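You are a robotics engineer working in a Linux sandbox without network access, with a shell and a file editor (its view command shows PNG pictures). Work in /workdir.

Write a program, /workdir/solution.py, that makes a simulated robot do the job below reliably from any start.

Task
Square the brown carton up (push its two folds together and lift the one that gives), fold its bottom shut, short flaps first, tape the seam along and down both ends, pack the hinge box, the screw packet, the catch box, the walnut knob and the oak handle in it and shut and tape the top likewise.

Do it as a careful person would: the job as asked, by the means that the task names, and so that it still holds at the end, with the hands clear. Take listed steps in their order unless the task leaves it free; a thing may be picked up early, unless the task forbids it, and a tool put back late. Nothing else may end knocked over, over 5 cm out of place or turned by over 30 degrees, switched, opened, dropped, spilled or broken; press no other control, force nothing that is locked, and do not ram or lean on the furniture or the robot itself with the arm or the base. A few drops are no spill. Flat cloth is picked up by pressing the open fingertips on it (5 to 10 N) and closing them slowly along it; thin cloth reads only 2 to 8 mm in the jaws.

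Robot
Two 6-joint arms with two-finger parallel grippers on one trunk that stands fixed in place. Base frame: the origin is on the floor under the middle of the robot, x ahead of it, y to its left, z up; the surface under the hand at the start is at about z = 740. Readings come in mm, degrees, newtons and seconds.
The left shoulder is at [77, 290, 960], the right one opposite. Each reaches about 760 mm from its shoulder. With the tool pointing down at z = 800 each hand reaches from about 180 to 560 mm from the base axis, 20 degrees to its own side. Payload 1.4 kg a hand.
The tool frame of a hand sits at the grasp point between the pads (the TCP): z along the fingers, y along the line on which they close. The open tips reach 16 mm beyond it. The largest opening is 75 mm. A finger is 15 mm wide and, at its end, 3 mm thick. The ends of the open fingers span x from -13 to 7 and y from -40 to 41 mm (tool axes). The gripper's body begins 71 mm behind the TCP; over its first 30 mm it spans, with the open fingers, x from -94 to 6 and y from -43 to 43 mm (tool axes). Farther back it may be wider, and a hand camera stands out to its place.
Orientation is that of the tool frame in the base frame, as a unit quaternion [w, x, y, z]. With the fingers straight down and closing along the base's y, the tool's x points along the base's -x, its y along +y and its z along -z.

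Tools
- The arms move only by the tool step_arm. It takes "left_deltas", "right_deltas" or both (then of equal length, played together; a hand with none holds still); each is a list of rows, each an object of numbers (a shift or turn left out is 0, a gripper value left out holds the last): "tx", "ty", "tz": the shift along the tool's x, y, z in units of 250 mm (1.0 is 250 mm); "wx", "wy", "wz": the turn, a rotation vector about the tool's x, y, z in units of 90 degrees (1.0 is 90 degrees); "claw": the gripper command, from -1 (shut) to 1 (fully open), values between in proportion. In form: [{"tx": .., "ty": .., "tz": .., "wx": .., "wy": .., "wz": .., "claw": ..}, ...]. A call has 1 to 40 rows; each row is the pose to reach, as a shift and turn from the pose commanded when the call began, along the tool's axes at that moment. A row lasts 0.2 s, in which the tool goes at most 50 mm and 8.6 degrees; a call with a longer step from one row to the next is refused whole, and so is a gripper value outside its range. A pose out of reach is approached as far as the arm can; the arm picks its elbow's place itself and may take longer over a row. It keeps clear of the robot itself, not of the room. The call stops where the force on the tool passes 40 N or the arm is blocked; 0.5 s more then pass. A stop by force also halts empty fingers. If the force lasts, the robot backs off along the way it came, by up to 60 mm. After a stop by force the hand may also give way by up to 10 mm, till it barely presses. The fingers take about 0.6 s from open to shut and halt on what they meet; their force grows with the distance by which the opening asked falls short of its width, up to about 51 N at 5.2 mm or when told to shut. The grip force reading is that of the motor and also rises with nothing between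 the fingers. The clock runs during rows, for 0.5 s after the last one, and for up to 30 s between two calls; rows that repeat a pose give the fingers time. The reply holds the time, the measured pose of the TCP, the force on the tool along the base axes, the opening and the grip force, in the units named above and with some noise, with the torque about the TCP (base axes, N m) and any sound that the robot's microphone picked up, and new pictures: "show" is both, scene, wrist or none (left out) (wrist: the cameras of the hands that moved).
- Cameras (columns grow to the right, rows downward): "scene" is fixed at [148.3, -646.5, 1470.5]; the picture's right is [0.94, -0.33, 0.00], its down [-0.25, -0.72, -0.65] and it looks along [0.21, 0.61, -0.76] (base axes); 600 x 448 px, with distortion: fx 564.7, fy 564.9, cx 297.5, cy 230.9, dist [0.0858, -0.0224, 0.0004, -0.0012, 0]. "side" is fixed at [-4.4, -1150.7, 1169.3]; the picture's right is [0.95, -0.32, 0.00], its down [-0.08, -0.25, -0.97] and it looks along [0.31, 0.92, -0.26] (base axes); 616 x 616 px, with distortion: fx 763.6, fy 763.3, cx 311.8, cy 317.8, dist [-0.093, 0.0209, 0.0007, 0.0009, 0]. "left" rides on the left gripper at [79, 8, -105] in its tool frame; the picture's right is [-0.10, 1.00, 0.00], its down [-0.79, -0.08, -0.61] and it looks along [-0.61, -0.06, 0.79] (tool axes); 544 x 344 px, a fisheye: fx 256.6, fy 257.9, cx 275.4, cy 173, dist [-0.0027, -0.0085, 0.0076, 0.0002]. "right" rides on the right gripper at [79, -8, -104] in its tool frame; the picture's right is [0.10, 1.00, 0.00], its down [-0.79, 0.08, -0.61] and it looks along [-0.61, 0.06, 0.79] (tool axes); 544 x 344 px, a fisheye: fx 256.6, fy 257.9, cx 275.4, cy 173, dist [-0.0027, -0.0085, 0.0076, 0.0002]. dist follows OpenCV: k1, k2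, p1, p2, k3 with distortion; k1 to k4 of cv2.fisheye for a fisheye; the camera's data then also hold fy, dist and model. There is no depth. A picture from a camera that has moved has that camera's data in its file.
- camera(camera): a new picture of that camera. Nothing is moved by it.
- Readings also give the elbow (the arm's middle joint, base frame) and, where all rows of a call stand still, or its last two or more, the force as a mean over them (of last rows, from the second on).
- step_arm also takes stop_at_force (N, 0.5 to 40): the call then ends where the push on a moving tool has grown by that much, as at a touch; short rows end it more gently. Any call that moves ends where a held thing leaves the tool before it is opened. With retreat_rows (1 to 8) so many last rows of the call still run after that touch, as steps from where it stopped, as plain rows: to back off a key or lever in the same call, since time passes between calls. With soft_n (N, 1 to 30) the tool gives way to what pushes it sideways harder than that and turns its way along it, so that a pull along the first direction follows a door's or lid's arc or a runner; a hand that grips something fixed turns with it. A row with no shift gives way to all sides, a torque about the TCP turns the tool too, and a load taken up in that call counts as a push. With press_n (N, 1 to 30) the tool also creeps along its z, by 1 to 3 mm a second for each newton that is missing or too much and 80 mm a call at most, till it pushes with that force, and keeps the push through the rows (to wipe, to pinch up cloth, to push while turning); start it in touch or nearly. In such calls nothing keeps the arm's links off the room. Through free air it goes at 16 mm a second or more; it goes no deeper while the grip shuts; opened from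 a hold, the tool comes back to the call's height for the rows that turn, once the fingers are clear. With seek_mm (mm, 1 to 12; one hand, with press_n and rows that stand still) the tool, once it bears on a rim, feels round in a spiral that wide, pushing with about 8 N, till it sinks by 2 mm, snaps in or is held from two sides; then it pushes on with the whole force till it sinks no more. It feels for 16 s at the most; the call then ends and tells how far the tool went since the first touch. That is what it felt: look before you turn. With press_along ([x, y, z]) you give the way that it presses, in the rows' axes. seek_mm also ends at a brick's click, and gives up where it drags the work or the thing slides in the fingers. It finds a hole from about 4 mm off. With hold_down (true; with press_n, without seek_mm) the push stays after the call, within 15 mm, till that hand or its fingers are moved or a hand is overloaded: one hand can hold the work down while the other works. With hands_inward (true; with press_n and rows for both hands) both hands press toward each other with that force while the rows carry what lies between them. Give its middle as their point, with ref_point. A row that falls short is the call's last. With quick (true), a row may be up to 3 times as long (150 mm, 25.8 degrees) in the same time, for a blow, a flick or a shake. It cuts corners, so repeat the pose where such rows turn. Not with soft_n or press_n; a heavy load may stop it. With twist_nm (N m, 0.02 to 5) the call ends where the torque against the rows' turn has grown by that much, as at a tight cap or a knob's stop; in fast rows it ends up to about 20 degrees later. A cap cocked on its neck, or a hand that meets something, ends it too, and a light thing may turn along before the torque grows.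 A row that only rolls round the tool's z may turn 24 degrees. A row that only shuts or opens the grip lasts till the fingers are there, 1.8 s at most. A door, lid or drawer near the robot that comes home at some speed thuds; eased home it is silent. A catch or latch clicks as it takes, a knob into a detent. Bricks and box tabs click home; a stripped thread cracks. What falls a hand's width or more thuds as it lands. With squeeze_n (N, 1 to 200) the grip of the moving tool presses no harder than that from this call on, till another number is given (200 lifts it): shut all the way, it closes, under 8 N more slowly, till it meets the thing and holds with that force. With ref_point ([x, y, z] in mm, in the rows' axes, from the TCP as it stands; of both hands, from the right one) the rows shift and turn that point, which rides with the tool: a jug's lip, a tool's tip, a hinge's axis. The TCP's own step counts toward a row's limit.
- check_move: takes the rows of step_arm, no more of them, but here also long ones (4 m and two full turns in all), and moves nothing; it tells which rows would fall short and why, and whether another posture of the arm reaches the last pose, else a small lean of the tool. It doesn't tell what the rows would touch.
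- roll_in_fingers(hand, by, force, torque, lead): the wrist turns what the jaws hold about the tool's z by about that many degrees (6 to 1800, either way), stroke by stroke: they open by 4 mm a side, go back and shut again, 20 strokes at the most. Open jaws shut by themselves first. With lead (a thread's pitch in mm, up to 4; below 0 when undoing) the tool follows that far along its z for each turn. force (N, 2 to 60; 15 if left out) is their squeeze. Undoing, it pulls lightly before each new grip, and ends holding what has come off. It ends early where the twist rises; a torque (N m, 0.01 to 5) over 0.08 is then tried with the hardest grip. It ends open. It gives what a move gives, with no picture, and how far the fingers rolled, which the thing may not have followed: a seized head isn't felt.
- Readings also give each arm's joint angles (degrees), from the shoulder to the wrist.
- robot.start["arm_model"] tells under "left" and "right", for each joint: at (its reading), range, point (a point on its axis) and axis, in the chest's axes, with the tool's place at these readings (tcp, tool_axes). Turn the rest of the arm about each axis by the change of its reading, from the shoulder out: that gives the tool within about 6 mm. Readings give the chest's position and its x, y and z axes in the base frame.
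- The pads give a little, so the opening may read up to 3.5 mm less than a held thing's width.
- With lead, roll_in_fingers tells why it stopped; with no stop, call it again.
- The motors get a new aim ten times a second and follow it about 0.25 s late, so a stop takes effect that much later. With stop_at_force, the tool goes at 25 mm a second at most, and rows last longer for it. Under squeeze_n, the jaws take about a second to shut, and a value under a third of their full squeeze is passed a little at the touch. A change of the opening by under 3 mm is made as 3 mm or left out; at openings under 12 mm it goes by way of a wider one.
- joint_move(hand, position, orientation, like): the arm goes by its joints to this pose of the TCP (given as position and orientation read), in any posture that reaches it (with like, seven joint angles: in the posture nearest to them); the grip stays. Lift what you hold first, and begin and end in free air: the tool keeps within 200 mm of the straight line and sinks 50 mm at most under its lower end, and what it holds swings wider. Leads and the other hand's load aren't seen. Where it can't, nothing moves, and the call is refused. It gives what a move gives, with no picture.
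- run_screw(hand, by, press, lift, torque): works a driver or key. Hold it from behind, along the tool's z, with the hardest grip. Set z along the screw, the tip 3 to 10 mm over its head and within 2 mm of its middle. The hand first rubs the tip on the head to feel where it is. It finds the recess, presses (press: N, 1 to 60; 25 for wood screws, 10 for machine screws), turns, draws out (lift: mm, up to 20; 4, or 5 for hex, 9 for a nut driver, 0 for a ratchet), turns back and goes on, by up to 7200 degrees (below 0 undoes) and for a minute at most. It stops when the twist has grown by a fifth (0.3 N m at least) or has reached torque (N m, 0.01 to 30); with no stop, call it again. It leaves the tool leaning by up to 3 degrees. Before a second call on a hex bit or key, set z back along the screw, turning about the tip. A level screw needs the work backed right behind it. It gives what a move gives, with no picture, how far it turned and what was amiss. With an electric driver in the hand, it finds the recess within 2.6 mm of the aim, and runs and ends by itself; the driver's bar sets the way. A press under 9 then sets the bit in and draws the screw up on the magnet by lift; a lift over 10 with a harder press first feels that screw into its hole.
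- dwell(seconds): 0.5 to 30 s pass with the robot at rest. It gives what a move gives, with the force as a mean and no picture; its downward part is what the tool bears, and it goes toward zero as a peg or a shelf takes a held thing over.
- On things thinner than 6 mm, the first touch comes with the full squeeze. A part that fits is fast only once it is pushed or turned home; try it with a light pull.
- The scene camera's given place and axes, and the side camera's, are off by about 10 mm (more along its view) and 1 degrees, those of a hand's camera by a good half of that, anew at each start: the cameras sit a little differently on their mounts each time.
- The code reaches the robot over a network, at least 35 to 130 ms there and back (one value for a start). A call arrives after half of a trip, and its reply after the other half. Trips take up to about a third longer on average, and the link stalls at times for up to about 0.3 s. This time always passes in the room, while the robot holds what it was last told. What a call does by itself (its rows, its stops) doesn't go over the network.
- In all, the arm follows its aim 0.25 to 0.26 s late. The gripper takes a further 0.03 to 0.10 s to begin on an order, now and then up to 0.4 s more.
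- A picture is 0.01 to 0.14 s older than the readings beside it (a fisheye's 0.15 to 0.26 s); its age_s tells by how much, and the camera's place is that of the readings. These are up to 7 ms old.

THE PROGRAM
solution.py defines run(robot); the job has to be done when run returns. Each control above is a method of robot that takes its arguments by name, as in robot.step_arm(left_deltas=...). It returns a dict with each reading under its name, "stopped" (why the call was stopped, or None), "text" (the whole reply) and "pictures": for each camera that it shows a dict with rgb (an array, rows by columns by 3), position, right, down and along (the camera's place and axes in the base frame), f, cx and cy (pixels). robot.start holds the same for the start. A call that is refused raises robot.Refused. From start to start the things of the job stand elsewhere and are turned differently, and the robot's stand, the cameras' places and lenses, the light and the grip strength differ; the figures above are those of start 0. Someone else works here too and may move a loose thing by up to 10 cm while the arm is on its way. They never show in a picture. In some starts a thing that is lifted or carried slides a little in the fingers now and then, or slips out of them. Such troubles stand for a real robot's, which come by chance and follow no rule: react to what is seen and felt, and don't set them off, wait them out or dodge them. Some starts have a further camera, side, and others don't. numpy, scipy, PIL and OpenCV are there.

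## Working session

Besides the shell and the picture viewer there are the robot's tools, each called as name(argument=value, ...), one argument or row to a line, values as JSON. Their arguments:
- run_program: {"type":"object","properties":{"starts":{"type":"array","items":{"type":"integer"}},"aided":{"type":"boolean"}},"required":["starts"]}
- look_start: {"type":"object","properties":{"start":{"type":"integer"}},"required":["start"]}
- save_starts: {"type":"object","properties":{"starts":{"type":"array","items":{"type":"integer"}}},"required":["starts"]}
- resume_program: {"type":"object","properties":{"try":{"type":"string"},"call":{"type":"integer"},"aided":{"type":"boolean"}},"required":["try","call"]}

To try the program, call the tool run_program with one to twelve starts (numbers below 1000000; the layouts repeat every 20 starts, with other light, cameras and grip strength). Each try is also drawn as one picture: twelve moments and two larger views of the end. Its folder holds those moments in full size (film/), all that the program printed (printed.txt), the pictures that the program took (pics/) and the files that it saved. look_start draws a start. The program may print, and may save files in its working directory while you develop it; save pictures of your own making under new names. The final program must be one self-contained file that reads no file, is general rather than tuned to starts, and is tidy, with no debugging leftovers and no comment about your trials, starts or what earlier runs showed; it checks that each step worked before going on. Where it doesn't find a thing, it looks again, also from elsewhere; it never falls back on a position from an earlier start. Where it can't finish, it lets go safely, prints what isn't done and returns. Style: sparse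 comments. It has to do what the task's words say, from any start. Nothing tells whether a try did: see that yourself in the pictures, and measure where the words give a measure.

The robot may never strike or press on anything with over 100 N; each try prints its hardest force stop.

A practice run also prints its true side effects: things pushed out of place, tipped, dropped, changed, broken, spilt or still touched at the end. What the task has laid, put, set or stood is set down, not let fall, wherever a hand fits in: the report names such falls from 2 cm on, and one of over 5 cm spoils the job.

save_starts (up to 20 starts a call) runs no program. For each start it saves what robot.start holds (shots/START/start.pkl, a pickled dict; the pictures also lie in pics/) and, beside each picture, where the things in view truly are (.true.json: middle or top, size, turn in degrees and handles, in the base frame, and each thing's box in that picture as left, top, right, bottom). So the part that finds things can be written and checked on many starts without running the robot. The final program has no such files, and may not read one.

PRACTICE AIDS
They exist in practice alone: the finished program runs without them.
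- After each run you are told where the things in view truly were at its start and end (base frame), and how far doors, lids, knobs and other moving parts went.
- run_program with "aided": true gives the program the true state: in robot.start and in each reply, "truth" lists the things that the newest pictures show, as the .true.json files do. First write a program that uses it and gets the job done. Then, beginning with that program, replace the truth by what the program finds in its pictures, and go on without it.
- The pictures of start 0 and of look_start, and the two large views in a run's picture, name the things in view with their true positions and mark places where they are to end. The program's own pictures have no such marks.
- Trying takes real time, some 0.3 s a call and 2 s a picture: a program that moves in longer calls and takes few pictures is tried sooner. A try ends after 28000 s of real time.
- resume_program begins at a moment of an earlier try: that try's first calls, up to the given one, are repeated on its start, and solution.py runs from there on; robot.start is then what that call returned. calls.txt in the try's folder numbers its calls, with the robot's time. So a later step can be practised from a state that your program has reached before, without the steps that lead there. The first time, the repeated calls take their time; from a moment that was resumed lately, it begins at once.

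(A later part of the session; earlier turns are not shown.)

run_program(
  starts=[140,141,142,143,144,146,148,149,155,159],
)

```text
start 140: the program ran to its end; ended at 1082 s after 464 calls; force stops 0; side effects: none; picture: runs/117_start140/film.png
truly, at the start (base frame, mm): brown carton middle [326.0, -127.0, 742.0], turned -79.0 degrees; hinge box middle [421.0, 144.0, 761.0], turned -81.0 degrees; brown carton inside top [284.0, -135.0, 808.0], turned -79.0 degrees; screw packet middle [331.0, 116.0, 763.0], turned -70.0 degrees; catch box middle [307.0, 216.0, 759.0], turned -77.0 degrees; walnut knob middle [395.0, 251.0, 765.0], turned -165.0 degrees; oak handle middle [327.0, 321.0, 760.0], turned -159.0 degrees; brown carton back wall middle [349.0, -255.0, 750.0], turned to 178.0 degrees (shut 90.0, open 0.0); brown carton left wall middle [320.0, -97.0, 748.0], turned to 2.0 degrees (shut 90.0, open 0.0); brown carton back top flap middle [429.0, -240.0, 750.0], turned to 0.0 degrees (shut 90.0, open 0.0); brown carton front top flap middle [406.0, -112.0, 742.0], turned to 0.0 degrees (shut 90.0, open 0.0); brown carton left top flap middle [396.0, -83.0, 748.0], turned to 0.0 degrees (shut 90.0, open 0.0); fittings board middle [354.0, 220.0, 744.0], turned -165.0 degrees; brown carton right wall middle [355.0, -285.0, 744.0], turned to 2.0 degrees (shut 90.0, open 0.0); brown carton back bottom flap middle [269.0, -270.0, 750.0], turned to 0.0 degrees (shut 90.0, open 0.0); brown carton front bottom flap middle [246.0, -142.0, 742.0], turned to 0.0 degrees (shut 90.0, open 0.0)
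truly, at the end (base frame, mm): brown carton middle [459.0, -76.0, 790.0], turned -48.0 degrees; hinge box middle [442.0, -179.0, 760.0], turned 39.0 degrees; brown carton inside top [409.0, -121.0, 748.0], turned -48.0 degrees; screw packet middle [420.0, -122.0, 759.0], turned 54.0 degrees; catch box middle [353.0, -95.0, 758.0], turned 41.0 degrees; walnut knob middle [388.0, -161.0, 761.0], turned -123.0 degrees; oak handle middle [383.0, -109.0, 760.0], turned -138.0 degrees; fittings board middle [354.0, 220.0, 744.0], turned -165.0 degrees; blue tape gun middle [332.0, -479.0, 769.0], turned -9.0 degrees; brown carton left wall middle [347.0, -51.0, 790.0], turned to 87.0 degrees (shut 90.0, open 0.0); brown carton left top flap middle [370.0, -75.0, 831.0], turned to 95.2 degrees (shut 90.0, open 0.0); brown carton front top flap middle [435.0, -98.0, 838.0], turned to 90.5 degrees (shut 90.0, open 0.0); brown carton left bottom flap middle [370.0, -75.0, 746.0], turned to 89.8 degrees (shut 90.0, open 0.0); brown carton back wall middle [364.0, -170.0, 790.0], turned to 93.0 degrees (shut 90.0, open 0.0); brown carton back top flap middle [389.0, -148.0, 838.0], turned to 90.4 degrees (shut 90.0, open 0.0)
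truly, parts that move: brown carton back wall turns from 90 (shut) to 0 (open) degrees: 178 at the start, 45 to 178 on the way, 93 at the end; brown carton left wall turns from 90 (shut) to 0 (open) degrees: 2 at the start, 2 to 135 on the way, 87 at the end; brown carton back top flap turns from 90 (shut) to 0 (open) degrees: 0 at the start, 0 to 90.4 on the way, 90.4 at the end; brown carton front top flap turns from 90 (shut) to 0 (open) degrees: 0 at the start, -16.3 to 90.5 on the way, 90.5 at the end; brown carton left top flap turns from 90 (shut) to 0 (open) degrees: 0 at the start, -2.3 to 158.6 on the way, 95.2 at the end; brown carton right wall turns from 90 (shut) to 0 (open) degrees: 2 at the start, 2 to 135 on the way, 87 at the end; brown carton back bottom flap turns from 90 (shut) to 0 (open) degrees: 0 at the start, -14.6 to 90.8 on the way, 90.2 at the end; brown carton front bottom flap turns from 90 (shut) to 0 (open) degrees: 0 at the start, -1.5 to 90.6 on the way, 90.2 at the end

start 141: the program ran to its end; ended at 991 s after 417 calls; force stops 0; side effects: none; picture: runs/117_start141/film.png
truly, at the start (base frame, mm): brown carton middle [423.0, -116.0, 742.0], turned -93.0 degrees; hinge box middle [612.0, 183.0, 761.0], turned -51.0 degrees; brown carton inside top [381.0, -114.0, 808.0], turned -93.0 degrees; screw packet middle [549.0, 113.0, 763.0], turned -40.0 degrees; catch box middle [477.0, 187.0, 759.0], turned -47.0 degrees; walnut knob middle [535.0, 262.0, 765.0], turned -135.0 degrees; oak handle middle [441.0, 288.0, 760.0], turned -129.0 degrees; brown carton back bottom flap middle [335.0, -241.0, 750.0], turned to 0.0 degrees (shut 90.0, open 0.0); brown carton front bottom flap middle [342.0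, -112.0, 742.0], turned to 0.0 degrees (shut 90.0, open 0.0); brown carton left bottom flap middle [347.0, -82.0, 748.0], turned to 0.0 degrees (shut 90.0, open 0.0); brown carton back wall middle [417.0, -245.0, 750.0], turned to 178.0 degrees (shut 90.0, open 0.0); brown carton left wall middle [424.0, -86.0, 748.0], turned to 2.0 degrees (shut 90.0, open 0.0); brown carton right bottom flap middle [338.0, -272.0, 744.0], turned to -0.0 degrees (shut 90.0, open 0.0); brown carton right wall middle [415.0, -276.0, 744.0], turned to 2.0 degrees (shut 90.0, open 0.0); brown carton back top flap middle [498.0, -249.0, 750.0], turned to 0.0 degrees (shut 90.0, open 0.0); brown carton front top flap middle [504.0, -120.0, 742.0], turned to 0.0 degrees (shut 90.0, open 0.0)
truly, at the end (base frame, mm): brown carton middle [451.0, -54.0, 790.0], turned -44.0 degrees; hinge box middle [442.0, -157.0, 760.0], turned 44.0 degrees; brown carton inside top [404.0, -102.0, 748.0], turned -44.0 degrees; screw packet middle [423.0, -105.0, 761.0], turned 47.0 degrees; catch box middle [349.0, -79.0, 758.0], turned 46.0 degrees; walnut knob middle [391.0, -142.0, 761.0], turned -87.0 degrees; fittings board middle [515.0, 214.0, 744.0], turned -135.0 degrees; brown carton left wall middle [337.0, -37.0, 790.0], turned to 87.0 degrees (shut 90.0, open 0.0); brown carton left top flap middle [362.0, -59.0, 831.0], turned to 95.5 degrees (shut 90.0, open 0.0); blue tape gun middle [439.0, -570.0, 769.0], turned 21.0 degrees; brown carton front top flap middle [427.0, -78.0, 838.0], turned to 90.5 degrees (shut 90.0, open 0.0); brown carton left bottom flap middle [362.0, -59.0, 746.0], turned to 89.8 degrees (shut 90.0, open 0.0); brown carton back top flap middle [385.0, -131.0,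 838.0], turned to 90.4 degrees (shut 90.0, open 0.0); brown carton front bottom flap middle [427.0, -78.0, 742.0], turned to 90.2 degrees (shut 90.0, open 0.0); brown carton back wall middle [362.0, -154.0, 790.0], turned to 93.0 degrees (shut 90.0, open 0.0)
truly, parts that move: brown carton back bottom flap turns from 90 (shut) to 0 (open) degrees: 0 at the start, -11.6 to 90.8 on the way, 90.2 at the end; brown carton front bottom flap turns from 90 (shut) to 0 (open) degrees: 0 at the start, 0 to 90.7 on the way, 90.2 at the end; brown carton left bottom flap turns from 90 (shut) to 0 (open) degrees: 0 at the start, 0 to 169 on the way, 89.8 at the end; brown carton back wall turns from 90 (shut) to 0 (open) degrees: 178 at the start, 45 to 178 on the way, 93 at the end; brown carton left wall turns from 90 (shut) to 0 (open) degrees: 2 at the start, 2 to 135 on the way, 87 at the end; brown carton right bottom flap turns from 90 (shut) to 0 (open) degrees: -0 at the start, -0 to 169.3 on the way, 89.8 at the end; brown carton right wall turns from 90 (shut) to 0 (open) degrees: 2 at the start, 2 to 135 on the way, 87 at the end; brown carton back top flap turns from 90 (shut) to 0 (open) degrees: 0 at the start, -2.8 to 90.5 on the way, 90.4 at the end

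start 142: the program ran to its end; ended at 1221 s after 503 calls; force stops 0; side effects: none; picture: runs/117_start142/film.png
truly, at the start (base frame, mm): brown carton middle [403.0, -121.0, 742.0], turned -77.0 degrees; hinge box middle [443.0, 331.0, 761.0], turned 74.0 degrees; brown carton inside top [362.0, -131.0, 808.0], turned -77.0 degrees; screw packet middle [536.0, 320.0, 763.0], turned 85.0 degrees; catch box middle [516.0, 219.0, 759.0], turned 78.0 degrees; walnut knob middle [421.0, 223.0, 765.0], turned -10.0 degrees; oak handle middle [454.0, 131.0, 760.0], turned -4.0 degrees; brown carton left bottom flap middle [320.0, -109.0, 748.0], turned to 0.0 degrees (shut 90.0, open 0.0); brown carton front bottom flap middle [323.0, -139.0, 742.0], turned to 0.0 degrees (shut 90.0, open 0.0); brown carton left wall middle [396.0, -92.0, 748.0], turned to 2.0 degrees (shut 90.0, open 0.0); brown carton left top flap middle [471.0, -74.0, 748.0], turned to 0.0 degrees (shut 90.0, open 0.0); brown carton front top flap middle [482.0, -103.0, 742.0], turned to 0.0 degrees (shut 90.0, open 0.0); brown carton back bottom flap middle [353.0, -266.0, 750.0], turned to 0.0 degrees (shut 90.0, open 0.0); brown carton back wall middle [432.0, -248.0, 750.0], turned to 178.0 degrees (shut 90.0, open 0.0); brown carton right bottom flap middle [363.0, -294.0, 744.0], turned to -0.0 degrees (shut 90.0, open 0.0); brown carton right wall middle [439.0, -277.0, 744.0], turned to 2.0 degrees (shut 90.0, open 0.0)
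truly, at the end (base frame, mm): brown carton middle [437.0, -75.0, 790.0], turned -49.0 degrees; hinge box middle [414.0, -180.0, 760.0], turned 38.0 degrees; brown carton inside top [387.0, -119.0, 748.0], turned -49.0 degrees; screw packet middle [403.0, -120.0, 759.0], turned 42.0 degrees; catch box middle [332.0, -95.0, 758.0], turned 42.0 degrees; walnut knob middle [370.0, -160.0, 761.0], turned 50.0 degrees; oak handle middle [368.0, -111.0, 756.0], turned 45.0 degrees; fittings board middle [472.0, 235.0, 744.0], turned -10.0 degrees; brown carton left wall middle [324.0, -48.0, 790.0], turned to 88.6 degrees (shut 90.0, open 0.0); brown carton left top flap middle [347.0, -72.0, 831.0], turned to 94.6 degrees (shut 90.0, open 0.0); brown carton front top flap middle [412.0, -97.0, 838.0], turned to 90.6 degrees (shut 90.0, open 0.0); brown carton left bottom flap middle [347.0, -72.0, 746.0], turned to 89.9 degrees (shut 90.0, open 0.0); brown carton back wall middle [339.0, -166.0, 790.0], turned to 91.4 degrees (shut 90.0, open 0.0); brown carton back top flap middle [364.0, -144.0, 838.0], turned to 90.5 degrees (shut 90.0, open 0.0); blue tape gun middle [520.0, -545.0, 769.0], turned -2.0 degrees
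truly, parts that move: brown carton left bottom flap turns from 90 (shut) to 0 (open) degrees: 0 at the start, 0 to 165.5 on the way, 89.9 at the end; brown carton front bottom flap turns from 90 (shut) to 0 (open) degrees: 0 at the start, -0.2 to 90.9 on the way, 90.2 at the end; brown carton left wall turns from 90 (shut) to 0 (open) degrees: 2 at the start, 2 to 135 on the way, 88.6 at the end; brown carton left top flap turns from 90 (shut) to 0 (open) degrees: 0 at the start, 0 to 156.9 on the way, 94.6 at the end; brown carton front top flap turns from 90 (shut) to 0 (open) degrees: 0 at the start, -10.8 to 90.6 on the way, 90.6 at the end; brown carton back bottom flap turns from 90 (shut) to 0 (open) degrees: 0 at the start, -11.2 to 91 on the way, 90.2 at the end; brown carton back wall turns from 90 (shut) to 0 (open) degrees: 178 at the start, 45 to 178 on the way, 91.4 at the end; brown carton right bottom flap turns from 90 (shut) to 0 (open) degrees: -0 at the start, -0 to 168.6 on the way, 89.9 at the end
FAILED 113 turn the bottom up a move ended early: out of reach
FAILED 281 pack the hinge box what the left hand held slipped out

start 143: the program ran to its end; ended at 1414 s after 610 calls; force stops 7, the hardest at 50 N; side effects: none; picture: runs/117_start143/film.png
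truly, at the start (base frame, mm): brown carton middle [397.0, -117.0, 742.0], turned -92.0 degrees; hinge box middle [420.0, 314.0, 761.0], turned 48.0 degrees; brown carton inside top [354.0, -115.0, 808.0], turned -92.0 degrees; screw packet middle [499.0, 263.0, 763.0], turned 59.0 degrees; catch box middle [436.0, 181.0, 759.0], turned 52.0 degrees; walnut knob middle [353.0, 226.0, 765.0], turned -36.0 degrees; oak handle middle [342.0, 129.0, 760.0], turned -30.0 degrees; brown carton left bottom flap middle [320.0, -84.0, 748.0], turned to 0.0 degrees (shut 90.0, open 0.0); brown carton front bottom flap middle [315.0, -114.0, 742.0], turned to 0.0 degrees (shut 90.0, open 0.0); fittings board middle [404.0, 214.0, 744.0], turned -36.0 degrees; brown carton left wall middle [397.0, -87.0, 748.0], turned to 2.0 degrees (shut 90.0, open 0.0); brown carton back bottom flap middle [311.0, -244.0, 750.0], turned to 0.0 degrees (shut 90.0, open 0.0); brown carton right bottom flap middle [314.0, -274.0, 744.0], turned to -0.0 degrees (shut 90.0, open 0.0); brown carton back wall middle [393.0, -246.0, 750.0], turned to 178.0 degrees (shut 90.0, open 0.0); brown carton left top flap middle [475.0, -89.0, 748.0], turned to 0.0 degrees (shut 90.0, open 0.0); brown carton front top flap middle [478.0, -119.0, 742.0], turned to 0.0 degrees (shut 90.0, open 0.0)
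truly, at the end (base frame, mm): brown carton middle [486.0, -85.0, 790.0], turned -48.0 degrees; hinge box middle [568.0, -76.0, 761.0], turned 44.0 degrees; brown carton inside top [436.0, -130.0, 748.0], turned -48.0 degrees; screw packet middle [457.0, -118.0, 759.0], turned 54.0 degrees; catch box middle [393.0, -97.0, 758.0], turned 38.0 degrees; walnut knob middle [414.0, -171.0, 761.0], turned 21.0 degrees; oak handle middle [418.0, -114.0, 755.0], turned 60.0 degrees; brown carton back top flap middle [390.0, -180.0, 871.0], turned to -1.3 degrees (shut 90.0, open 0.0); brown carton right top flap middle [503.0, -203.0, 867.0], turned to 1.4 degrees (shut 90.0, open 0.0); brown carton front top flap middle [479.0, -91.0, 870.0], turned to 16.7 degrees (shut 90.0, open 0.0); brown carton left top flap middle [374.0, -61.0, 867.0], turned to 1.5 degrees (shut 90.0, open 0.0); brown carton back wall middle [391.0, -179.0, 790.0], turned to 93.0 degrees (shut 90.0, open 0.0); brown carton right wall middle [503.0, -204.0, 790.0], turned to 87.0 degrees (shut 90.0, open 0.0); brown carton left wall middle [373.0, -60.0, 790.0], turned to 87.0 degrees (shut 90.0, open 0.0); brown carton back bottom flap middle [416.0, -157.0, 742.0], turned to 90.2 degrees (shut 90.0, open 0.0); brown carton right bottom flap middle [480.0, -180.0, 749.0], turned to 95.5 degrees (shut 90.0, open 0.0)
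truly, parts that move: brown carton left bottom flap turns from 90 (shut) to 0 (open) degrees: 0 at the start, 0 to 165.6 on the way, 89.9 at the end; brown carton front bottom flap turns from 90 (shut) to 0 (open) degrees: 0 at the start, -1.5 to 90.7 on the way, 90.2 at the end; brown carton left wall turns from 90 (shut) to 0 (open) degrees: 2 at the start, 2 to 135 on the way, 87 at the end; brown carton back bottom flap turns from 90 (shut) to 0 (open) degrees: 0 at the start, -25.3 to 90.7 on the way, 90.2 at the end; brown carton right bottom flap turns from 90 (shut) to 0 (open) degrees: -0 at the start, -0 to 166 on the way, 95.5 at the end; brown carton back wall turns from 90 (shut) to 0 (open) degrees: 178 at the start, 45 to 178 on the way, 93 at the end; brown carton left top flap turns from 90 (shut) to 0 (open) degrees: 0 at the start, -3 to 4.1 on the way, 1.5 at the end; brown carton front top flap turns from 90 (shut) to 0 (open) degrees: 0 at the start, -14.9 to 37.2 on the way, 16.7 at the end
FAILED 386 fold the short top flaps a move ended early: stopped in row 16 (right hand): the forc
FAILED 410 fold the short top flaps a move ended early: stopped in row 16 (right hand): the forc
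FAILED 456 fold the short top flaps a move ended early: stopped in row 17 (right hand): the forc
FAILED 480 fold the short top flaps a move ended early: stopped in row 17 (right hand): the forc
FAILED 504 fold the short top flaps a move ended early: stopped in row 19 (right hand): the forc
FAILED 550 fold the short top flaps a move ended early: stopped in row 17 (right hand): the forc
FAILED 574 fold the short top flaps a move ended early: stopped in row 16 (right hand): the forc
FAILED 610 END could not fold the short top flaps

start 144: the program ran to its end; ended at 1383 s after 574 calls; force stops 0; side effects: none; picture: runs/117_start144/film.png
truly, at the start (base frame, mm): brown carton middle [357.0, -202.0, 742.0], turned -98.0 degrees; hinge box middle [494.0, 306.0, 761.0], turned 52.0 degrees; brown carton inside top [315.0, -196.0, 808.0], turned -98.0 degrees; screw packet middle [576.0, 261.0, 763.0], turned 63.0 degrees; catch box middle [520.0, 175.0, 759.0], turned 56.0 degrees; walnut knob middle [434.0, 214.0, 765.0], turned -32.0 degrees; oak handle middle [430.0, 116.0, 760.0], turned -26.0 degrees; brown carton left wall middle [361.0, -172.0, 748.0], turned to 2.0 degrees (shut 90.0, open 0.0); brown carton left bottom flap middle [284.0, -162.0, 748.0], turned to 0.0 degrees (shut 90.0, open 0.0); brown carton left top flap middle [438.0, -183.0, 748.0], turned to 0.0 degrees (shut 90.0, open 0.0); brown carton front bottom flap middle [276.0, -191.0, 742.0], turned to 0.0 degrees (shut 90.0, open 0.0); brown carton front top flap middle [438.0, -213.0, 742.0], turned to 0.0 degrees (shut 90.0, open 0.0); brown carton back wall middle [339.0, -331.0, 750.0], turned to 178.0 degrees (shut 90.0, open 0.0); brown carton back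 bottom flap middle [259.0, -320.0, 750.0], turned to 0.0 degrees (shut 90.0, open 0.0); brown carton back top flap middle [420.0, -342.0, 750.0], turned to 0.0 degrees (shut 90.0, open 0.0); brown carton right wall middle [335.0, -361.0, 744.0], turned to 2.0 degrees (shut 90.0, open 0.0)
truly, at the end (base frame, mm): brown carton middle [437.0, -80.0, 790.0], turned -48.0 degrees; hinge box middle [424.0, -186.0, 760.0], turned 42.0 degrees; brown carton inside top [388.0, -125.0, 748.0], turned -48.0 degrees; screw packet middle [406.0, -133.0, 761.0], turned 43.0 degrees; catch box middle [335.0, -102.0, 758.0], turned 44.0 degrees; walnut knob middle [371.0, -165.0, 761.0], turned 45.0 degrees; oak handle middle [372.0, -118.0, 756.0], turned 46.0 degrees; blue tape gun middle [335.0, -502.0, 769.0], turned -18.0 degrees; fittings board middle [485.0, 206.0, 744.0], turned -32.0 degrees; brown carton left wall middle [325.0, -56.0, 790.0], turned to 87.0 degrees (shut 90.0, open 0.0); brown carton left top flap middle [348.0, -79.0, 831.0], turned to 96.0 degrees (shut 90.0, open 0.0); brown carton front top flap middle [413.0, -103.0, 838.0], turned to 90.6 degrees (shut 90.0, open 0.0); brown carton back wall middle [343.0, -175.0, 790.0], turned to 93.0 degrees (shut 90.0, open 0.0); brown carton left bottom flap middle [348.0, -79.0, 746.0], turned to 89.8 degrees (shut 90.0, open 0.0); brown carton back top flap middle [367.0, -153.0, 838.0], turned to 90.4 degrees (shut 90.0, open 0.0)
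truly, parts that move: brown carton left wall turns from 90 (shut) to 0 (open) degrees: 2 at the start, 2 to 135 on the way, 87 at the end; brown carton left bottom flap turns from 90 (shut) to 0 (open) degrees: 0 at the start, 0 to 165.5 on the way, 89.8 at the end; brown carton left top flap turns from 90 (shut) to 0 (open) degrees: 0 at the start, -3.1 to 158.1 on the way, 96 at the end; brown carton front bottom flap turns from 90 (shut) to 0 (open) degrees: 0 at the start, -1.5 to 90.7 on the way, 90.3 at the end; brown carton front top flap turns from 90 (shut) to 0 (open) degrees: 0 at the start, -10.5 to 90.6 on the way, 90.6 at the end; brown carton back wall turns from 90 (shut) to 0 (open) degrees: 178 at the start, 45 to 178 on the way, 93 at the end; brown carton back bottom flap turns from 90 (shut) to 0 (open) degrees: 0 at the start, -11.8 to 90.7 on the way, 90.1 at the end; brown carton back top flap turns from 90 (shut) to 0 (open) degrees: 0 at the start, -2.4 to 90.5 on the way, 90.4 at the end
FAILED 297 pack the catch box the catch box is not between the fingers
FAILED 424 tape the top what the right hand held slipped out
FAILED 454 tape the top what the right hand held slipped out
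FAILED 540 put the tape gun back what the right hand held slipped out

start 146: the program ran to its end; ended at 1371 s after 592 calls; force stops 0; side effects: none; picture: runs/117_start146/film.png
truly, at the start (base frame, mm): brown carton middle [455.0, -164.0, 742.0], turned -58.0 degrees; hinge box middle [527.0, 140.0, 761.0], turned -55.0 degrees; brown carton inside top [419.0, -186.0, 808.0], turned -58.0 degrees; screw packet middle [460.0, 74.0, 763.0], turned -44.0 degrees; catch box middle [393.0, 153.0, 759.0], turned -51.0 degrees; walnut knob middle [456.0, 224.0, 765.0], turned -139.0 degrees; oak handle middle [364.0, 256.0, 760.0], turned -133.0 degrees; brown carton left bottom flap middle [373.0, -180.0, 748.0], turned to 0.0 degrees (shut 90.0, open 0.0); brown carton front bottom flap middle [386.0, -207.0, 742.0], turned to 0.0 degrees (shut 90.0, open 0.0); brown carton left wall middle [439.0, -138.0, 748.0], turned to 2.0 degrees (shut 90.0, open 0.0); brown carton back bottom flap middle [455.0, -317.0, 750.0], turned to 0.0 degrees (shut 90.0, open 0.0); brown carton right bottom flap middle [474.0, -341.0, 744.0], turned to -0.0 degrees (shut 90.0, open 0.0); brown carton back wall middle [524.0, -274.0, 750.0], turned to 178.0 degrees (shut 90.0, open 0.0); fittings board middle [433.0, 177.0, 744.0], turned -139.0 degrees; brown carton left top flap middle [505.0, -97.0, 748.0], turned to 0.0 degrees (shut 90.0, open 0.0); brown carton front top flap middle [524.0, -121.0, 742.0], turned to 0.0 degrees (shut 90.0, open 0.0)
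truly, at the end (base frame, mm): brown carton middle [456.0, -45.0, 790.0], turned -44.0 degrees; hinge box middle [451.0, -148.0, 760.0], turned 45.0 degrees; brown carton inside top [410.0, -92.0, 748.0], turned -44.0 degrees; screw packet middle [426.0, -90.0, 759.0], turned 47.0 degrees; catch box middle [351.0, -70.0, 758.0], turned 47.0 degrees; walnut knob middle [388.0, -131.0, 761.0], turned -74.0 degrees; oak handle middle [387.0, -84.0, 758.0], turned -133.0 degrees; fittings board middle [433.0, 178.0, 744.0], turned -139.0 degrees; brown carton left wall middle [340.0, -25.0, 790.0], turned to 89.9 degrees (shut 90.0, open 0.0); brown carton left top flap middle [364.0, -48.0, 831.0], turned to 95.3 degrees (shut 90.0, open 0.0); blue tape gun middle [473.0, -483.0, 769.0], turned 23.0 degrees; brown carton front top flap middle [433.0, -68.0, 838.0], turned to 90.8 degrees (shut 90.0, open 0.0); brown carton left bottom flap middle [364.0, -48.0, 746.0], turned to 90.0 degrees (shut 90.0, open 0.0); brown carton back top flap middle [386.0, -117.0, 838.0], turned to 90.7 degrees (shut 90.0, open 0.0); brown carton front bottom flap middle [433.0, -68.0, 742.0], turned to 90.3 degrees (shut 90.0, open 0.0)
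truly, parts that move: brown carton left bottom flap turns from 90 (shut) to 0 (open) degrees: 0 at the start, 0 to 166 on the way, 90 at the end; brown carton front bottom flap turns from 90 (shut) to 0 (open) degrees: 0 at the start, -1.3 to 91.3 on the way, 90.3 at the end; brown carton left wall turns from 90 (shut) to 0 (open) degrees: 2 at the start, 2 to 135 on the way, 89.9 at the end; brown carton back bottom flap turns from 90 (shut) to 0 (open) degrees: 0 at the start, -15.4 to 91.4 on the way, 90.3 at the end; brown carton right bottom flap turns from 90 (shut) to 0 (open) degrees: -0 at the start, -0 to 167.3 on the way, 90 at the end; brown carton back wall turns from 90 (shut) to 0 (open) degrees: 178 at the start, 45 to 178 on the way, 90.1 at the end; brown carton left top flap turns from 90 (shut) to 0 (open) degrees: 0 at the start, -1.2 to 158 on the way, 95.3 at the end; brown carton front top flap turns from 90 (shut) to 0 (open) degrees: 0 at the start, -11.6 to 90.8 on the way, 90.8 at the end

start 148: the program ran to its end; ended at 1212 s after 496 calls; force stops 0; side effects: none; picture: runs/117_start148/film.png
truly, at the start (base frame, mm): brown carton middle [465.0, -179.0, 742.0], turned -92.0 degrees; hinge box middle [516.0, 198.0, 761.0], turned 154.0 degrees; brown carton inside top [423.0, -178.0, 808.0], turned -92.0 degrees; screw packet middle [544.0, 288.0, 763.0], turned 165.0 degrees; catch box middle [639.0, 250.0, 759.0], turned 158.0 degrees; walnut knob middle [618.0, 158.0, 765.0], turned 70.0 degrees; oak handle middle [714.0, 173.0, 760.0], turned 76.0 degrees; brown carton left bottom flap middle [388.0, -146.0, 748.0], turned to 0.0 degrees (shut 90.0, open 0.0); brown carton front bottom flap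 middle [384.0, -176.0, 742.0], turned to 0.0 degrees (shut 90.0, open 0.0); brown carton back bottom flap middle [380.0, -306.0, 750.0], turned to 0.0 degrees (shut 90.0, open 0.0); brown carton left wall middle [466.0, -149.0, 748.0], turned to 2.0 degrees (shut 90.0, open 0.0); brown carton right bottom flap middle [383.0, -336.0, 744.0], turned to -0.0 degrees (shut 90.0, open 0.0); brown carton back wall middle [461.0, -309.0, 750.0], turned to 178.0 degrees (shut 90.0, open 0.0); brown carton right wall middle [460.0, -339.0, 744.0], turned to 2.0 degrees (shut 90.0, open 0.0); brown carton left top flap middle [543.0, -151.0, 748.0], turned to 0.0 degrees (shut 90.0, open 0.0); brown carton front top flap middle [546.0, -181.0, 742.0], turned to 0.0 degrees (shut 90.0, open 0.0)
truly, at the end (base frame, mm): brown carton middle [455.0, -54.0, 790.0], turned -44.0 degrees; hinge box middle [453.0, -157.0, 760.0], turned -133.0 degrees; brown carton inside top [409.0, -102.0, 748.0], turned -44.0 degrees; screw packet middle [426.0, -108.0, 761.0], turned -132.0 degrees; catch box middle [357.0, -83.0, 758.0], turned -131.0 degrees; walnut knob middle [393.0, -148.0, 761.0], turned 134.0 degrees; oak handle middle [391.0, -94.0, 756.0], turned 49.0 degrees; blue tape gun middle [444.0, -555.0, 769.0], turned 18.0 degrees; brown carton left wall middle [341.0, -37.0, 790.0], turned to 87.7 degrees (shut 90.0, open 0.0); brown carton left top flap middle [366.0, -59.0, 830.0], turned to 97.0 degrees (shut 90.0, open 0.0); brown carton front top flap middle [432.0, -78.0, 838.0], turned to 90.7 degrees (shut 90.0, open 0.0); fittings board middle [616.0, 210.0, 744.0], turned 70.0 degrees; brown carton left bottom flap middle [366.0, -59.0, 746.0], turned to 89.8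 degrees (shut 90.0, open 0.0); brown carton back top flap middle [390.0, -130.0, 838.0], turned to 90.4 degrees (shut 90.0, open 0.0); brown carton back wall middle [367.0, -154.0, 790.0], turned to 92.3 degrees (shut 90.0, open 0.0); brown carton front bottom flap middle [432.0, -78.0, 742.0], turned to 90.2 degrees (shut 90.0, open 0.0)
truly, parts that move: brown carton left bottom flap turns from 90 (shut) to 0 (open) degrees: 0 at the start, 0 to 165.7 on the way, 89.8 at the end; brown carton front bottom flap turns from 90 (shut) to 0 (open) degrees: 0 at the start, -1.5 to 90.8 on the way, 90.2 at the end; brown carton back bottom flap turns from 90 (shut) to 0 (open) degrees: 0 at the start, -28 to 90.8 on the way, 90.2 at the end; brown carton left wall turns from 90 (shut) to 0 (open) degrees: 2 at the start, 2 to 135 on the way, 87.7 at the end; brown carton right bottom flap turns from 90 (shut) to 0 (open) degrees: -0 at the start, -0 to 166.3 on the way, 89.8 at the end; brown carton back wall turns from 90 (shut) to 0 (open) degrees: 178 at the start, 45 to 178 on the way, 92.3 at the end; brown carton right wall turns from 90 (shut) to 0 (open) degrees: 2 at the start, 2 to 135 on the way, 87.7 at the end; brown carton left top flap turns from 90 (shut) to 0 (open) degrees: 0 at the start, -0.1 to 160.2 on the way, 97 at the end
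FAILED 300 pack the catch box the catch box is not under the hand

start 149: the program ran to its end; ended at 1189 s after 493 calls; force stops 0; side effects: none; picture: runs/117_start149/film.png
truly, at the start (base frame, mm): brown carton middle [334.0, -55.0, 742.0], turned -65.0 degrees; hinge box middle [580.0, 366.0, 761.0], turned -11.0 degrees; brown carton inside top [296.0, -73.0, 808.0], turned -65.0 degrees; screw packet middle [576.0, 272.0, 763.0], turned 0.0 degrees; catch box middle [474.0, 283.0, 759.0], turned -7.0 degrees; walnut knob middle [470.0, 377.0, 765.0], turned -95.0 degrees; oak handle middle [381.0, 337.0, 760.0], turned -89.0 degrees; brown carton left bottom flap middle [251.0, -61.0, 748.0], turned to 0.0 degrees (shut 90.0, open 0.0); brown carton left wall middle [322.0, -28.0, 748.0], turned to 2.0 degrees (shut 90.0, open 0.0); brown carton front bottom flap middle [261.0, -89.0, 742.0], turned to 0.0 degrees (shut 90.0, open 0.0); brown carton left top flap middle [392.0, 5.0, 748.0], turned to 0.0 degrees (shut 90.0, open 0.0); brown carton front top flap middle [408.0, -21.0, 742.0], turned to 0.0 degrees (shut 90.0, open 0.0); brown carton back bottom flap middle [316.0, -207.0, 750.0], turned to 0.0 degrees (shut 90.0, open 0.0); brown carton back wall middle [389.0, -173.0, 750.0], turned to 178.0 degrees (shut 90.0, open 0.0); fittings board middle [486.0, 328.0, 744.0], turned -95.0 degrees; brown carton right bottom flap middle [332.0, -233.0, 744.0], turned to -0.0 degrees (shut 90.0, open 0.0)
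truly, at the end (base frame, mm): brown carton middle [434.0, -64.0, 790.0], turned -48.0 degrees; hinge box middle [419.0, -167.0, 760.0], turned 40.0 degrees; brown carton inside top [384.0, -109.0, 748.0], turned -48.0 degrees; screw packet middle [395.0, -108.0, 759.0], turned 52.0 degrees; catch box middle [328.0, -85.0, 758.0], turned 43.0 degrees; walnut knob middle [365.0, -153.0, 761.0], turned -71.0 degrees; oak handle middle [370.0, -91.0, 758.0], turned -125.0 degrees; fittings board middle [486.0, 328.0, 744.0], turned -95.0 degrees; brown carton left wall middle [322.0, -39.0, 790.0], turned to 87.0 degrees (shut 90.0, open 0.0); brown carton left top flap middle [345.0, -62.0, 830.0], turned to 96.6 degrees (shut 90.0, open 0.0); blue tape gun middle [444.0, -385.0, 769.0], turned 15.0 degrees; brown carton front top flap middle [409.0, -86.0, 838.0], turned to 90.6 degrees (shut 90.0, open 0.0); brown carton left bottom flap middle [345.0, -63.0, 746.0], turned to 89.8 degrees (shut 90.0, open 0.0); brown carton back wall middle [338.0, -158.0, 790.0], turned to 93.0 degrees (shut 90.0, open 0.0); brown carton back top flap middle [363.0, -136.0, 838.0], turned to 90.4 degrees (shut 90.0, open 0.0); brown carton front bottom flap middle [409.0, -86.0, 742.0], turned to 90.2 degrees (shut 90.0, open 0.0)
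truly, parts that move: brown carton left bottom flap turns from 90 (shut) to 0 (open) degrees: 0 at the start, 0 to 167 on the way, 89.8 at the end; brown carton left wall turns from 90 (shut) to 0 (open) degrees: 2 at the start, 2 to 135 on the way, 87 at the end; brown carton front bottom flap turns from 90 (shut) to 0 (open) degrees: 0 at the start, -1.5 to 90.8 on the way, 90.2 at the end; brown carton left top flap turns from 90 (shut) to 0 (open) degrees: 0 at the start, -2.8 to 159.2 on the way, 96.6 at the end; brown carton front top flap turns from 90 (shut) to 0 (open) degrees: 0 at the start, -13.8 to 90.6 on the way, 90.6 at the end; brown carton back bottom flap turns from 90 (shut) to 0 (open) degrees: 0 at the start, -12.7 to 90.8 on the way, 90.2 at the end; brown carton back wall turns from 90 (shut) to 0 (open) degrees: 178 at the start, 45 to 178 on the way, 93 at the end; brown carton right bottom flap turns from 90 (shut) to 0 (open) degrees: -0 at the start, -0 to 168.5 on the way, 89.8 at the end

start 155: the program ran to its end; ended at 1150 s after 481 calls; force stops 0; side effects: none; picture: runs/117_start155/film.png
truly, at the start (base frame, mm): brown carton middle [399.0, -125.0, 742.0], turned -77.0 degrees; hinge box middle [341.0, 148.0, 761.0], turned 166.0 degrees; brown carton inside top [358.0, -135.0, 808.0], turned -77.0 degrees; screw packet middle [350.0, 242.0, 763.0], turned 177.0 degrees; catch box middle [451.0, 225.0, 759.0], turned 170.0 degrees; walnut knob middle [450.0, 130.0, 765.0], turned 82.0 degrees; oak handle middle [541.0, 166.0, 760.0], turned 88.0 degrees; brown carton left bottom flap middle [317.0, -113.0, 748.0], turned to 0.0 degrees (shut 90.0, open 0.0); brown carton front bottom flap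 middle [320.0, -144.0, 742.0], turned to 0.0 degrees (shut 90.0, open 0.0); fittings board middle [437.0, 181.0, 744.0], turned 82.0 degrees; brown carton left wall middle [392.0, -96.0, 748.0], turned to 2.0 degrees (shut 90.0, open 0.0); brown carton back bottom flap middle [349.0, -270.0, 750.0], turned to 0.0 degrees (shut 90.0, open 0.0); brown carton back wall middle [429.0, -251.0, 750.0], turned to 178.0 degrees (shut 90.0, open 0.0); brown carton left top flap middle [467.0, -78.0, 748.0], turned to 0.0 degrees (shut 90.0, open 0.0); brown carton right bottom flap middle [360.0, -298.0, 744.0], turned to -0.0 degrees (shut 90.0, open 0.0); brown carton front top flap middle [478.0, -106.0, 742.0], turned to 0.0 degrees (shut 90.0, open 0.0)
truly, at the end (base frame, mm): brown carton middle [430.0, -54.0, 790.0], turned -44.0 degrees; hinge box middle [422.0, -156.0, 760.0], turned -134.0 degrees; brown carton inside top [384.0, -102.0, 748.0], turned -44.0 degrees; screw packet middle [401.0, -100.0, 759.0], turned -129.0 degrees; catch box middle [327.0, -81.0, 758.0], turned -133.0 degrees; walnut knob middle [367.0, -141.0, 761.0], turned 146.0 degrees; oak handle middle [365.0, -93.0, 758.0], turned -129.0 degrees; fittings board middle [437.0, 181.0, 744.0], turned 82.0 degrees; blue tape gun middle [416.0, -529.0, 769.0], turned -15.0 degrees; brown carton left top flap middle [340.0, -59.0, 831.0], turned to 95.5 degrees (shut 90.0, open 0.0); brown carton left wall middle [316.0, -37.0, 790.0], turned to 87.5 degrees (shut 90.0, open 0.0); brown carton front top flap middle [407.0, -78.0, 838.0], turned to 90.6 degrees (shut 90.0, open 0.0); brown carton left bottom flap middle [341.0, -59.0, 746.0], turned to 89.8 degrees (shut 90.0, open 0.0); brown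 carton back top flap middle [364.0, -130.0, 838.0], turned to 90.4 degrees (shut 90.0, open 0.0); brown carton back wall middle [341.0, -154.0, 790.0], turned to 92.5 degrees (shut 90.0, open 0.0); brown carton front bottom flap middle [407.0, -78.0, 742.0], turned to 90.2 degrees (shut 90.0, open 0.0)
truly, parts that move: brown carton left bottom flap turns from 90 (shut) to 0 (open) degrees: 0 at the start, 0 to 167 on the way, 89.8 at the end; brown carton front bottom flap turns from 90 (shut) to 0 (open) degrees: 0 at the start, -1.5 to 90.8 on the way, 90.2 at the end; brown carton left wall turns from 90 (shut) to 0 (open) degrees: 2 at the start, 2 to 135 on the way, 87.5 at the end; brown carton back bottom flap turns from 90 (shut) to 0 (open) degrees: 0 at the start, -14.7 to 90.8 on the way, 90.2 at the end; brown carton back wall turns from 90 (shut) to 0 (open) degrees: 178 at the start, 45 to 178 on the way, 92.5 at the end; brown carton left top flap turns from 90 (shut) to 0 (open) degrees: 0 at the start, -1.4 to 159.5 on the way, 95.5 at the end; brown carton right bottom flap turns from 90 (shut) to 0 (open) degrees: -0 at the start, -0 to 168 on the way, 89.8 at the end; brown carton front top flap turns from 90 (shut) to 0 (open) degrees: 0 at the start, -12.9 to 90.6 on the way, 90.6 at the end
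FAILED 277 pack the screw packet the screw packet is not between the fingers

start 159: the program ran to its end; ended at 1159 s after 486 calls; force stops 0; side effects: none; picture: runs/117_start159/film.png
truly, at the start (base frame, mm): brown carton middle [367.0, -166.0, 742.0], turned -84.0 degrees; hinge box middle [389.0, 268.0, 761.0], turned 74.0 degrees; brown carton inside top [325.0, -171.0, 808.0], turned -84.0 degrees; screw packet middle [482.0, 256.0, 763.0], turned 85.0 degrees; catch box middle [463.0, 155.0, 759.0], turned 78.0 degrees; walnut knob middle [368.0, 159.0, 765.0], turned -10.0 degrees; oak handle middle [401.0, 68.0, 760.0], turned -4.0 degrees; brown carton left wall middle [364.0, -137.0, 748.0], turned to 2.0 degrees (shut 90.0, open 0.0); fittings board middle [419.0, 171.0, 744.0], turned -10.0 degrees; brown carton left top flap middle [441.0, -128.0, 748.0], turned to 0.0 degrees (shut 90.0, open 0.0); brown carton front top flap middle [448.0, -158.0, 742.0], turned to 0.0 degrees (shut 90.0, open 0.0); brown carton left bottom flap middle [287.0, -145.0, 748.0], turned to 0.0 degrees (shut 90.0, open 0.0); brown carton back wall middle [381.0, -296.0, 750.0], turned to 178.0 degrees (shut 90.0, open 0.0); brown carton front bottom flap middle [286.0, -175.0, 742.0], turned to 0.0 degrees (shut 90.0, open 0.0); brown carton back top flap middle [462.0, -287.0, 750.0], turned to 0.0 degrees (shut 90.0, open 0.0); brown carton back bottom flap middle [300.0, -305.0, 750.0], turned to 0.0 degrees (shut 90.0, open 0.0)
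truly, at the end (base frame, mm): brown carton middle [436.0, -75.0, 790.0], turned -42.0 degrees; hinge box middle [425.0, -177.0, 760.0], turned 49.0 degrees; brown carton inside top [391.0, -124.0, 748.0], turned -42.0 degrees; screw packet middle [405.0, -118.0, 759.0], turned 45.0 degrees; catch box middle [331.0, -102.0, 758.0], turned -130.0 degrees; walnut knob middle [373.0, -160.0, 761.0], turned 56.0 degrees; oak handle middle [369.0, -111.0, 758.0], turned 49.0 degrees; fittings board middle [419.0, 171.0, 744.0], turned -10.0 degrees; brown carton left wall middle [317.0, -57.0, 790.0], turned to 92.6 degrees (shut 90.0, open 0.0); brown carton left top flap middle [340.0, -80.0, 832.0], turned to 93.9 degrees (shut 90.0, open 0.0); blue tape gun middle [444.0, -564.0, 769.0], turned -17.0 degrees; brown carton front top flap middle [413.0, -99.0, 838.0], turned to 90.5 degrees (shut 90.0, open 0.0); brown carton left bottom flap middle [340.0, -80.0, 746.0], turned to 89.8 degrees (shut 90.0, open 0.0); brown carton back wall middle [341.0, -170.0, 790.0], turned to 87.4 degrees (shut 90.0, open 0.0); brown carton back top flap middle [363.0, -145.0, 838.0], turned to 90.5 degrees (shut 90.0, open 0.0)
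truly, parts that move: brown carton left wall turns from 90 (shut) to 0 (open) degrees: 2 at the start, 2 to 135 on the way, 92.6 at the end; brown carton left top flap turns from 90 (shut) to 0 (open) degrees: 0 at the start, 0 to 159.1 on the way, 93.9 at the end; brown carton front top flap turns from 90 (shut) to 0 (open) degrees: 0 at the start, -13 to 90.5 on the way, 90.5 at the end; brown carton left bottom flap turns from 90 (shut) to 0 (open) degrees: 0 at the start, 0 to 165.4 on the way, 89.8 at the end; brown carton back wall turns from 90 (shut) to 0 (open) degrees: 178 at the start, 45 to 178 on the way, 87.4 at the end; brown carton front bottom flap turns from 90 (shut) to 0 (open) degrees: 0 at the start, -0.4 to 90.9 on the way, 90.2 at the end; brown carton back top flap turns from 90 (shut) to 0 (open) degrees: 0 at the start, -3.3 to 90.5 on the way, 90.5 at the end; brown carton back bottom flap turns from 90 (shut) to 0 (open) degrees: 0 at the start, -14.6 to 90.9 on the way, 90.2 at the end
```

```bash
cd /workdir; ls runs | tail -12; grep -n "^##\|FAIL\|stop" runs/117_start143/log.txt | head -80
```

```text
115_start135
116_start7
117_start140
117_start141
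117_start142
117_start143
117_start144
117_start146
117_start148
117_start149
117_start155
117_start159
170:386   > stopped in row 16 (right hand): the force on the tool passed its limit at 48 N (the readings are from after the stop); the commanded pose is now the measured one
171:386 FAILED fold the short top flaps a move ended early: stopped in row 16 (right hand): the force on the tool passed its limit at 48 N (the readings are from after the stop); the commanded pose is now the measured one [('fold_short_flaps', 1769), ('glide', 734), ('play', 747)]
179:410   > stopped in row 16 (right hand): the force on the tool passed its limit at 47 N (the readings are from after the stop); the commanded pose is now the measured one
180:410 FAILED fold the short top flaps a move ended early: stopped in row 16 (right hand): the force on the tool passed its limit at 47 N (the readings are from after the stop); the commanded pose is now the measured one [('fold_short_flaps', 1769), ('glide', 734), ('play', 747)]
195:456   > stopped in row 17 (right hand): the force on the tool passed its limit at 44 N (the readings are from after the stop); the commanded pose is now the measured one
196:456 FAILED fold the short top flaps a move ended early: stopped in row 17 (right hand): the force on the tool passed its limit at 44 N (the readings are from after the stop); the commanded pose is now the measured one [('fold_short_flaps', 1769), ('glide', 734), ('play', 747)]
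204:480   > stopped in row 17 (right hand): the force on the tool passed its limit at 46 N (the readings are from after the stop); the commanded pose is now the measured one
205:480 FAILED fold the short top flaps a move ended early: stopped in row 17 (right hand): the force on the tool passed its limit at 46 N (the readings are from after the stop); the commanded pose is now the measured one [('fold_short_flaps', 1769), ('glide', 734), ('play', 747)]
213:504   > stopped in row 19 (right hand): the force on the tool passed its limit at 43 N (the readings are from after the stop); the commanded pose is now the measured one
214:504 FAILED fold the short top flaps a move ended early: stopped in row 19 (right hand): the force on the tool passed its limit at 43 N (the readings are from after the stop); the commanded pose is now the measured one [('fold_short_flaps', 1769), ('glide', 734), ('play', 747)]
229:550   > stopped in row 17 (right hand): the force on the tool passed its limit at 50 N (the readings are from after the stop); the commanded pose is now the measured one
230:550 FAILED fold the short top flaps a move ended early: stopped in row 17 (right hand): the force on the tool passed its limit at 50 N (the readings are from after the stop); the commanded pose is now the measured one [('fold_short_flaps', 1769), ('glide', 734), ('play', 747)]
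238:574   > stopped in row 16 (right hand): the force on the tool passed its limit at 50 N (the readings are from after the stop); the commanded pose is now the measured one
239:574 FAILED fold the short top flaps a move ended early: stopped in row 16 (right hand): the force on the tool passed its limit at 50 N (the readings are from after the stop); the commanded pose is now the measured one [('fold_short_flaps', 1769), ('glide', 734), ('play', 747)]
251:610 FAILED END could not fold the short top flaps [('work', 2197)]
```

```bash
cd /workdir; wc -l src/*.py; grep -n "    def \|^def \|^class " src/80_job.py
```

```text
    68 src/10_geometry.py
    83 src/20_arm.py
   187 src/30_view.py
   113 src/40_fit.py
   164 src/45_shapes.py
   279 src/50_rig.py
   370 src/60_survey.py
   149 src/70_moves.py
   813 src/80_job.py
  2226 total
8:class Job:
9:    def __init__(self, robot):
17:    def box(self):
20:    def spare(self, paths, *touched, load=None, other=None, also=()):
24:    def choose(self, options, spare, enough=12):
35:    def approach(self, **aims):
39:    def first_look(self):
46:    def room_to_work(self, box):
67:    def workplace(self, form):
73:    def cramped(self):
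78:    def move_box(self):
85:    def drag(self, goal, flaps):
89:        def spare(option):
105:    def carry(self, goal, height):
111:    def bear(self, box, goal, taking, leaving):
119:        def core(place):
122:        def spare(hand, stance):
135:    def room_to_square(self, flat, *without):
146:    def squaring_place(self, *without):
150:        def spare(spot):
156:    def place_flat(self):
164:    def slide_flat(self):
175:        def spare(fold):
188:    def reach_folds(self, folds, gap):
198:    def squeeze(self, folds, *steps):
203:    def lift_fold(self, folds, up):
220:    def unlock(self):
230:    def regain_fold(self):
238:    def raise_wall(self, folds, steps):
249:    def square(self):
267:    def back_off(self):
275:            def spare(shift):
283:    def upend(self):
289:        def path(option):
329:    def lying_place(self):
333:        def spare(box):
340:    def tip_over(self):
350:    def fold_short_flaps(self):
369:    def fold_long_flaps(self):
388:    def take_gun(self, grip):
410:    def lay_gun(self, state):
423:    def shift_gun(self, goal):
427:        def way(shares):
431:        def spare(option):
448:    def swing_gun(self):
454:        def spare(option):
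467:    def gun_place(self, gun, poses):
471:        def spare(state):
482:    def right_gun(self):
493:    def hold_flaps_down(self):
502:    def roll(self, *steps, step=8):
505:    def roller(self):
508:    def start_tape(self):
531:    def run_tape(self):
551:    def finish_tape(self):
565:    def low_way(self, gun):
567:        def way(spot):
577:    def tape(self):
591:    def smooth_end(self):
600:    def check_tape(self):
615:    def grasp_of(self, fitting, state):
620:        def aim(option):
627:        def spare(option):
638:    def find_next(self):
647:    def pick(self, fitting):
674:    def pack(self):
680:        def inside(*place):
715:    def next_step(self):
750:    def turning_step(self, poses):
754:    def let_go(self):
772:    def recover(self):
778:    def work(self):
796:    def left_to_do(self):
804:def run(robot):
```

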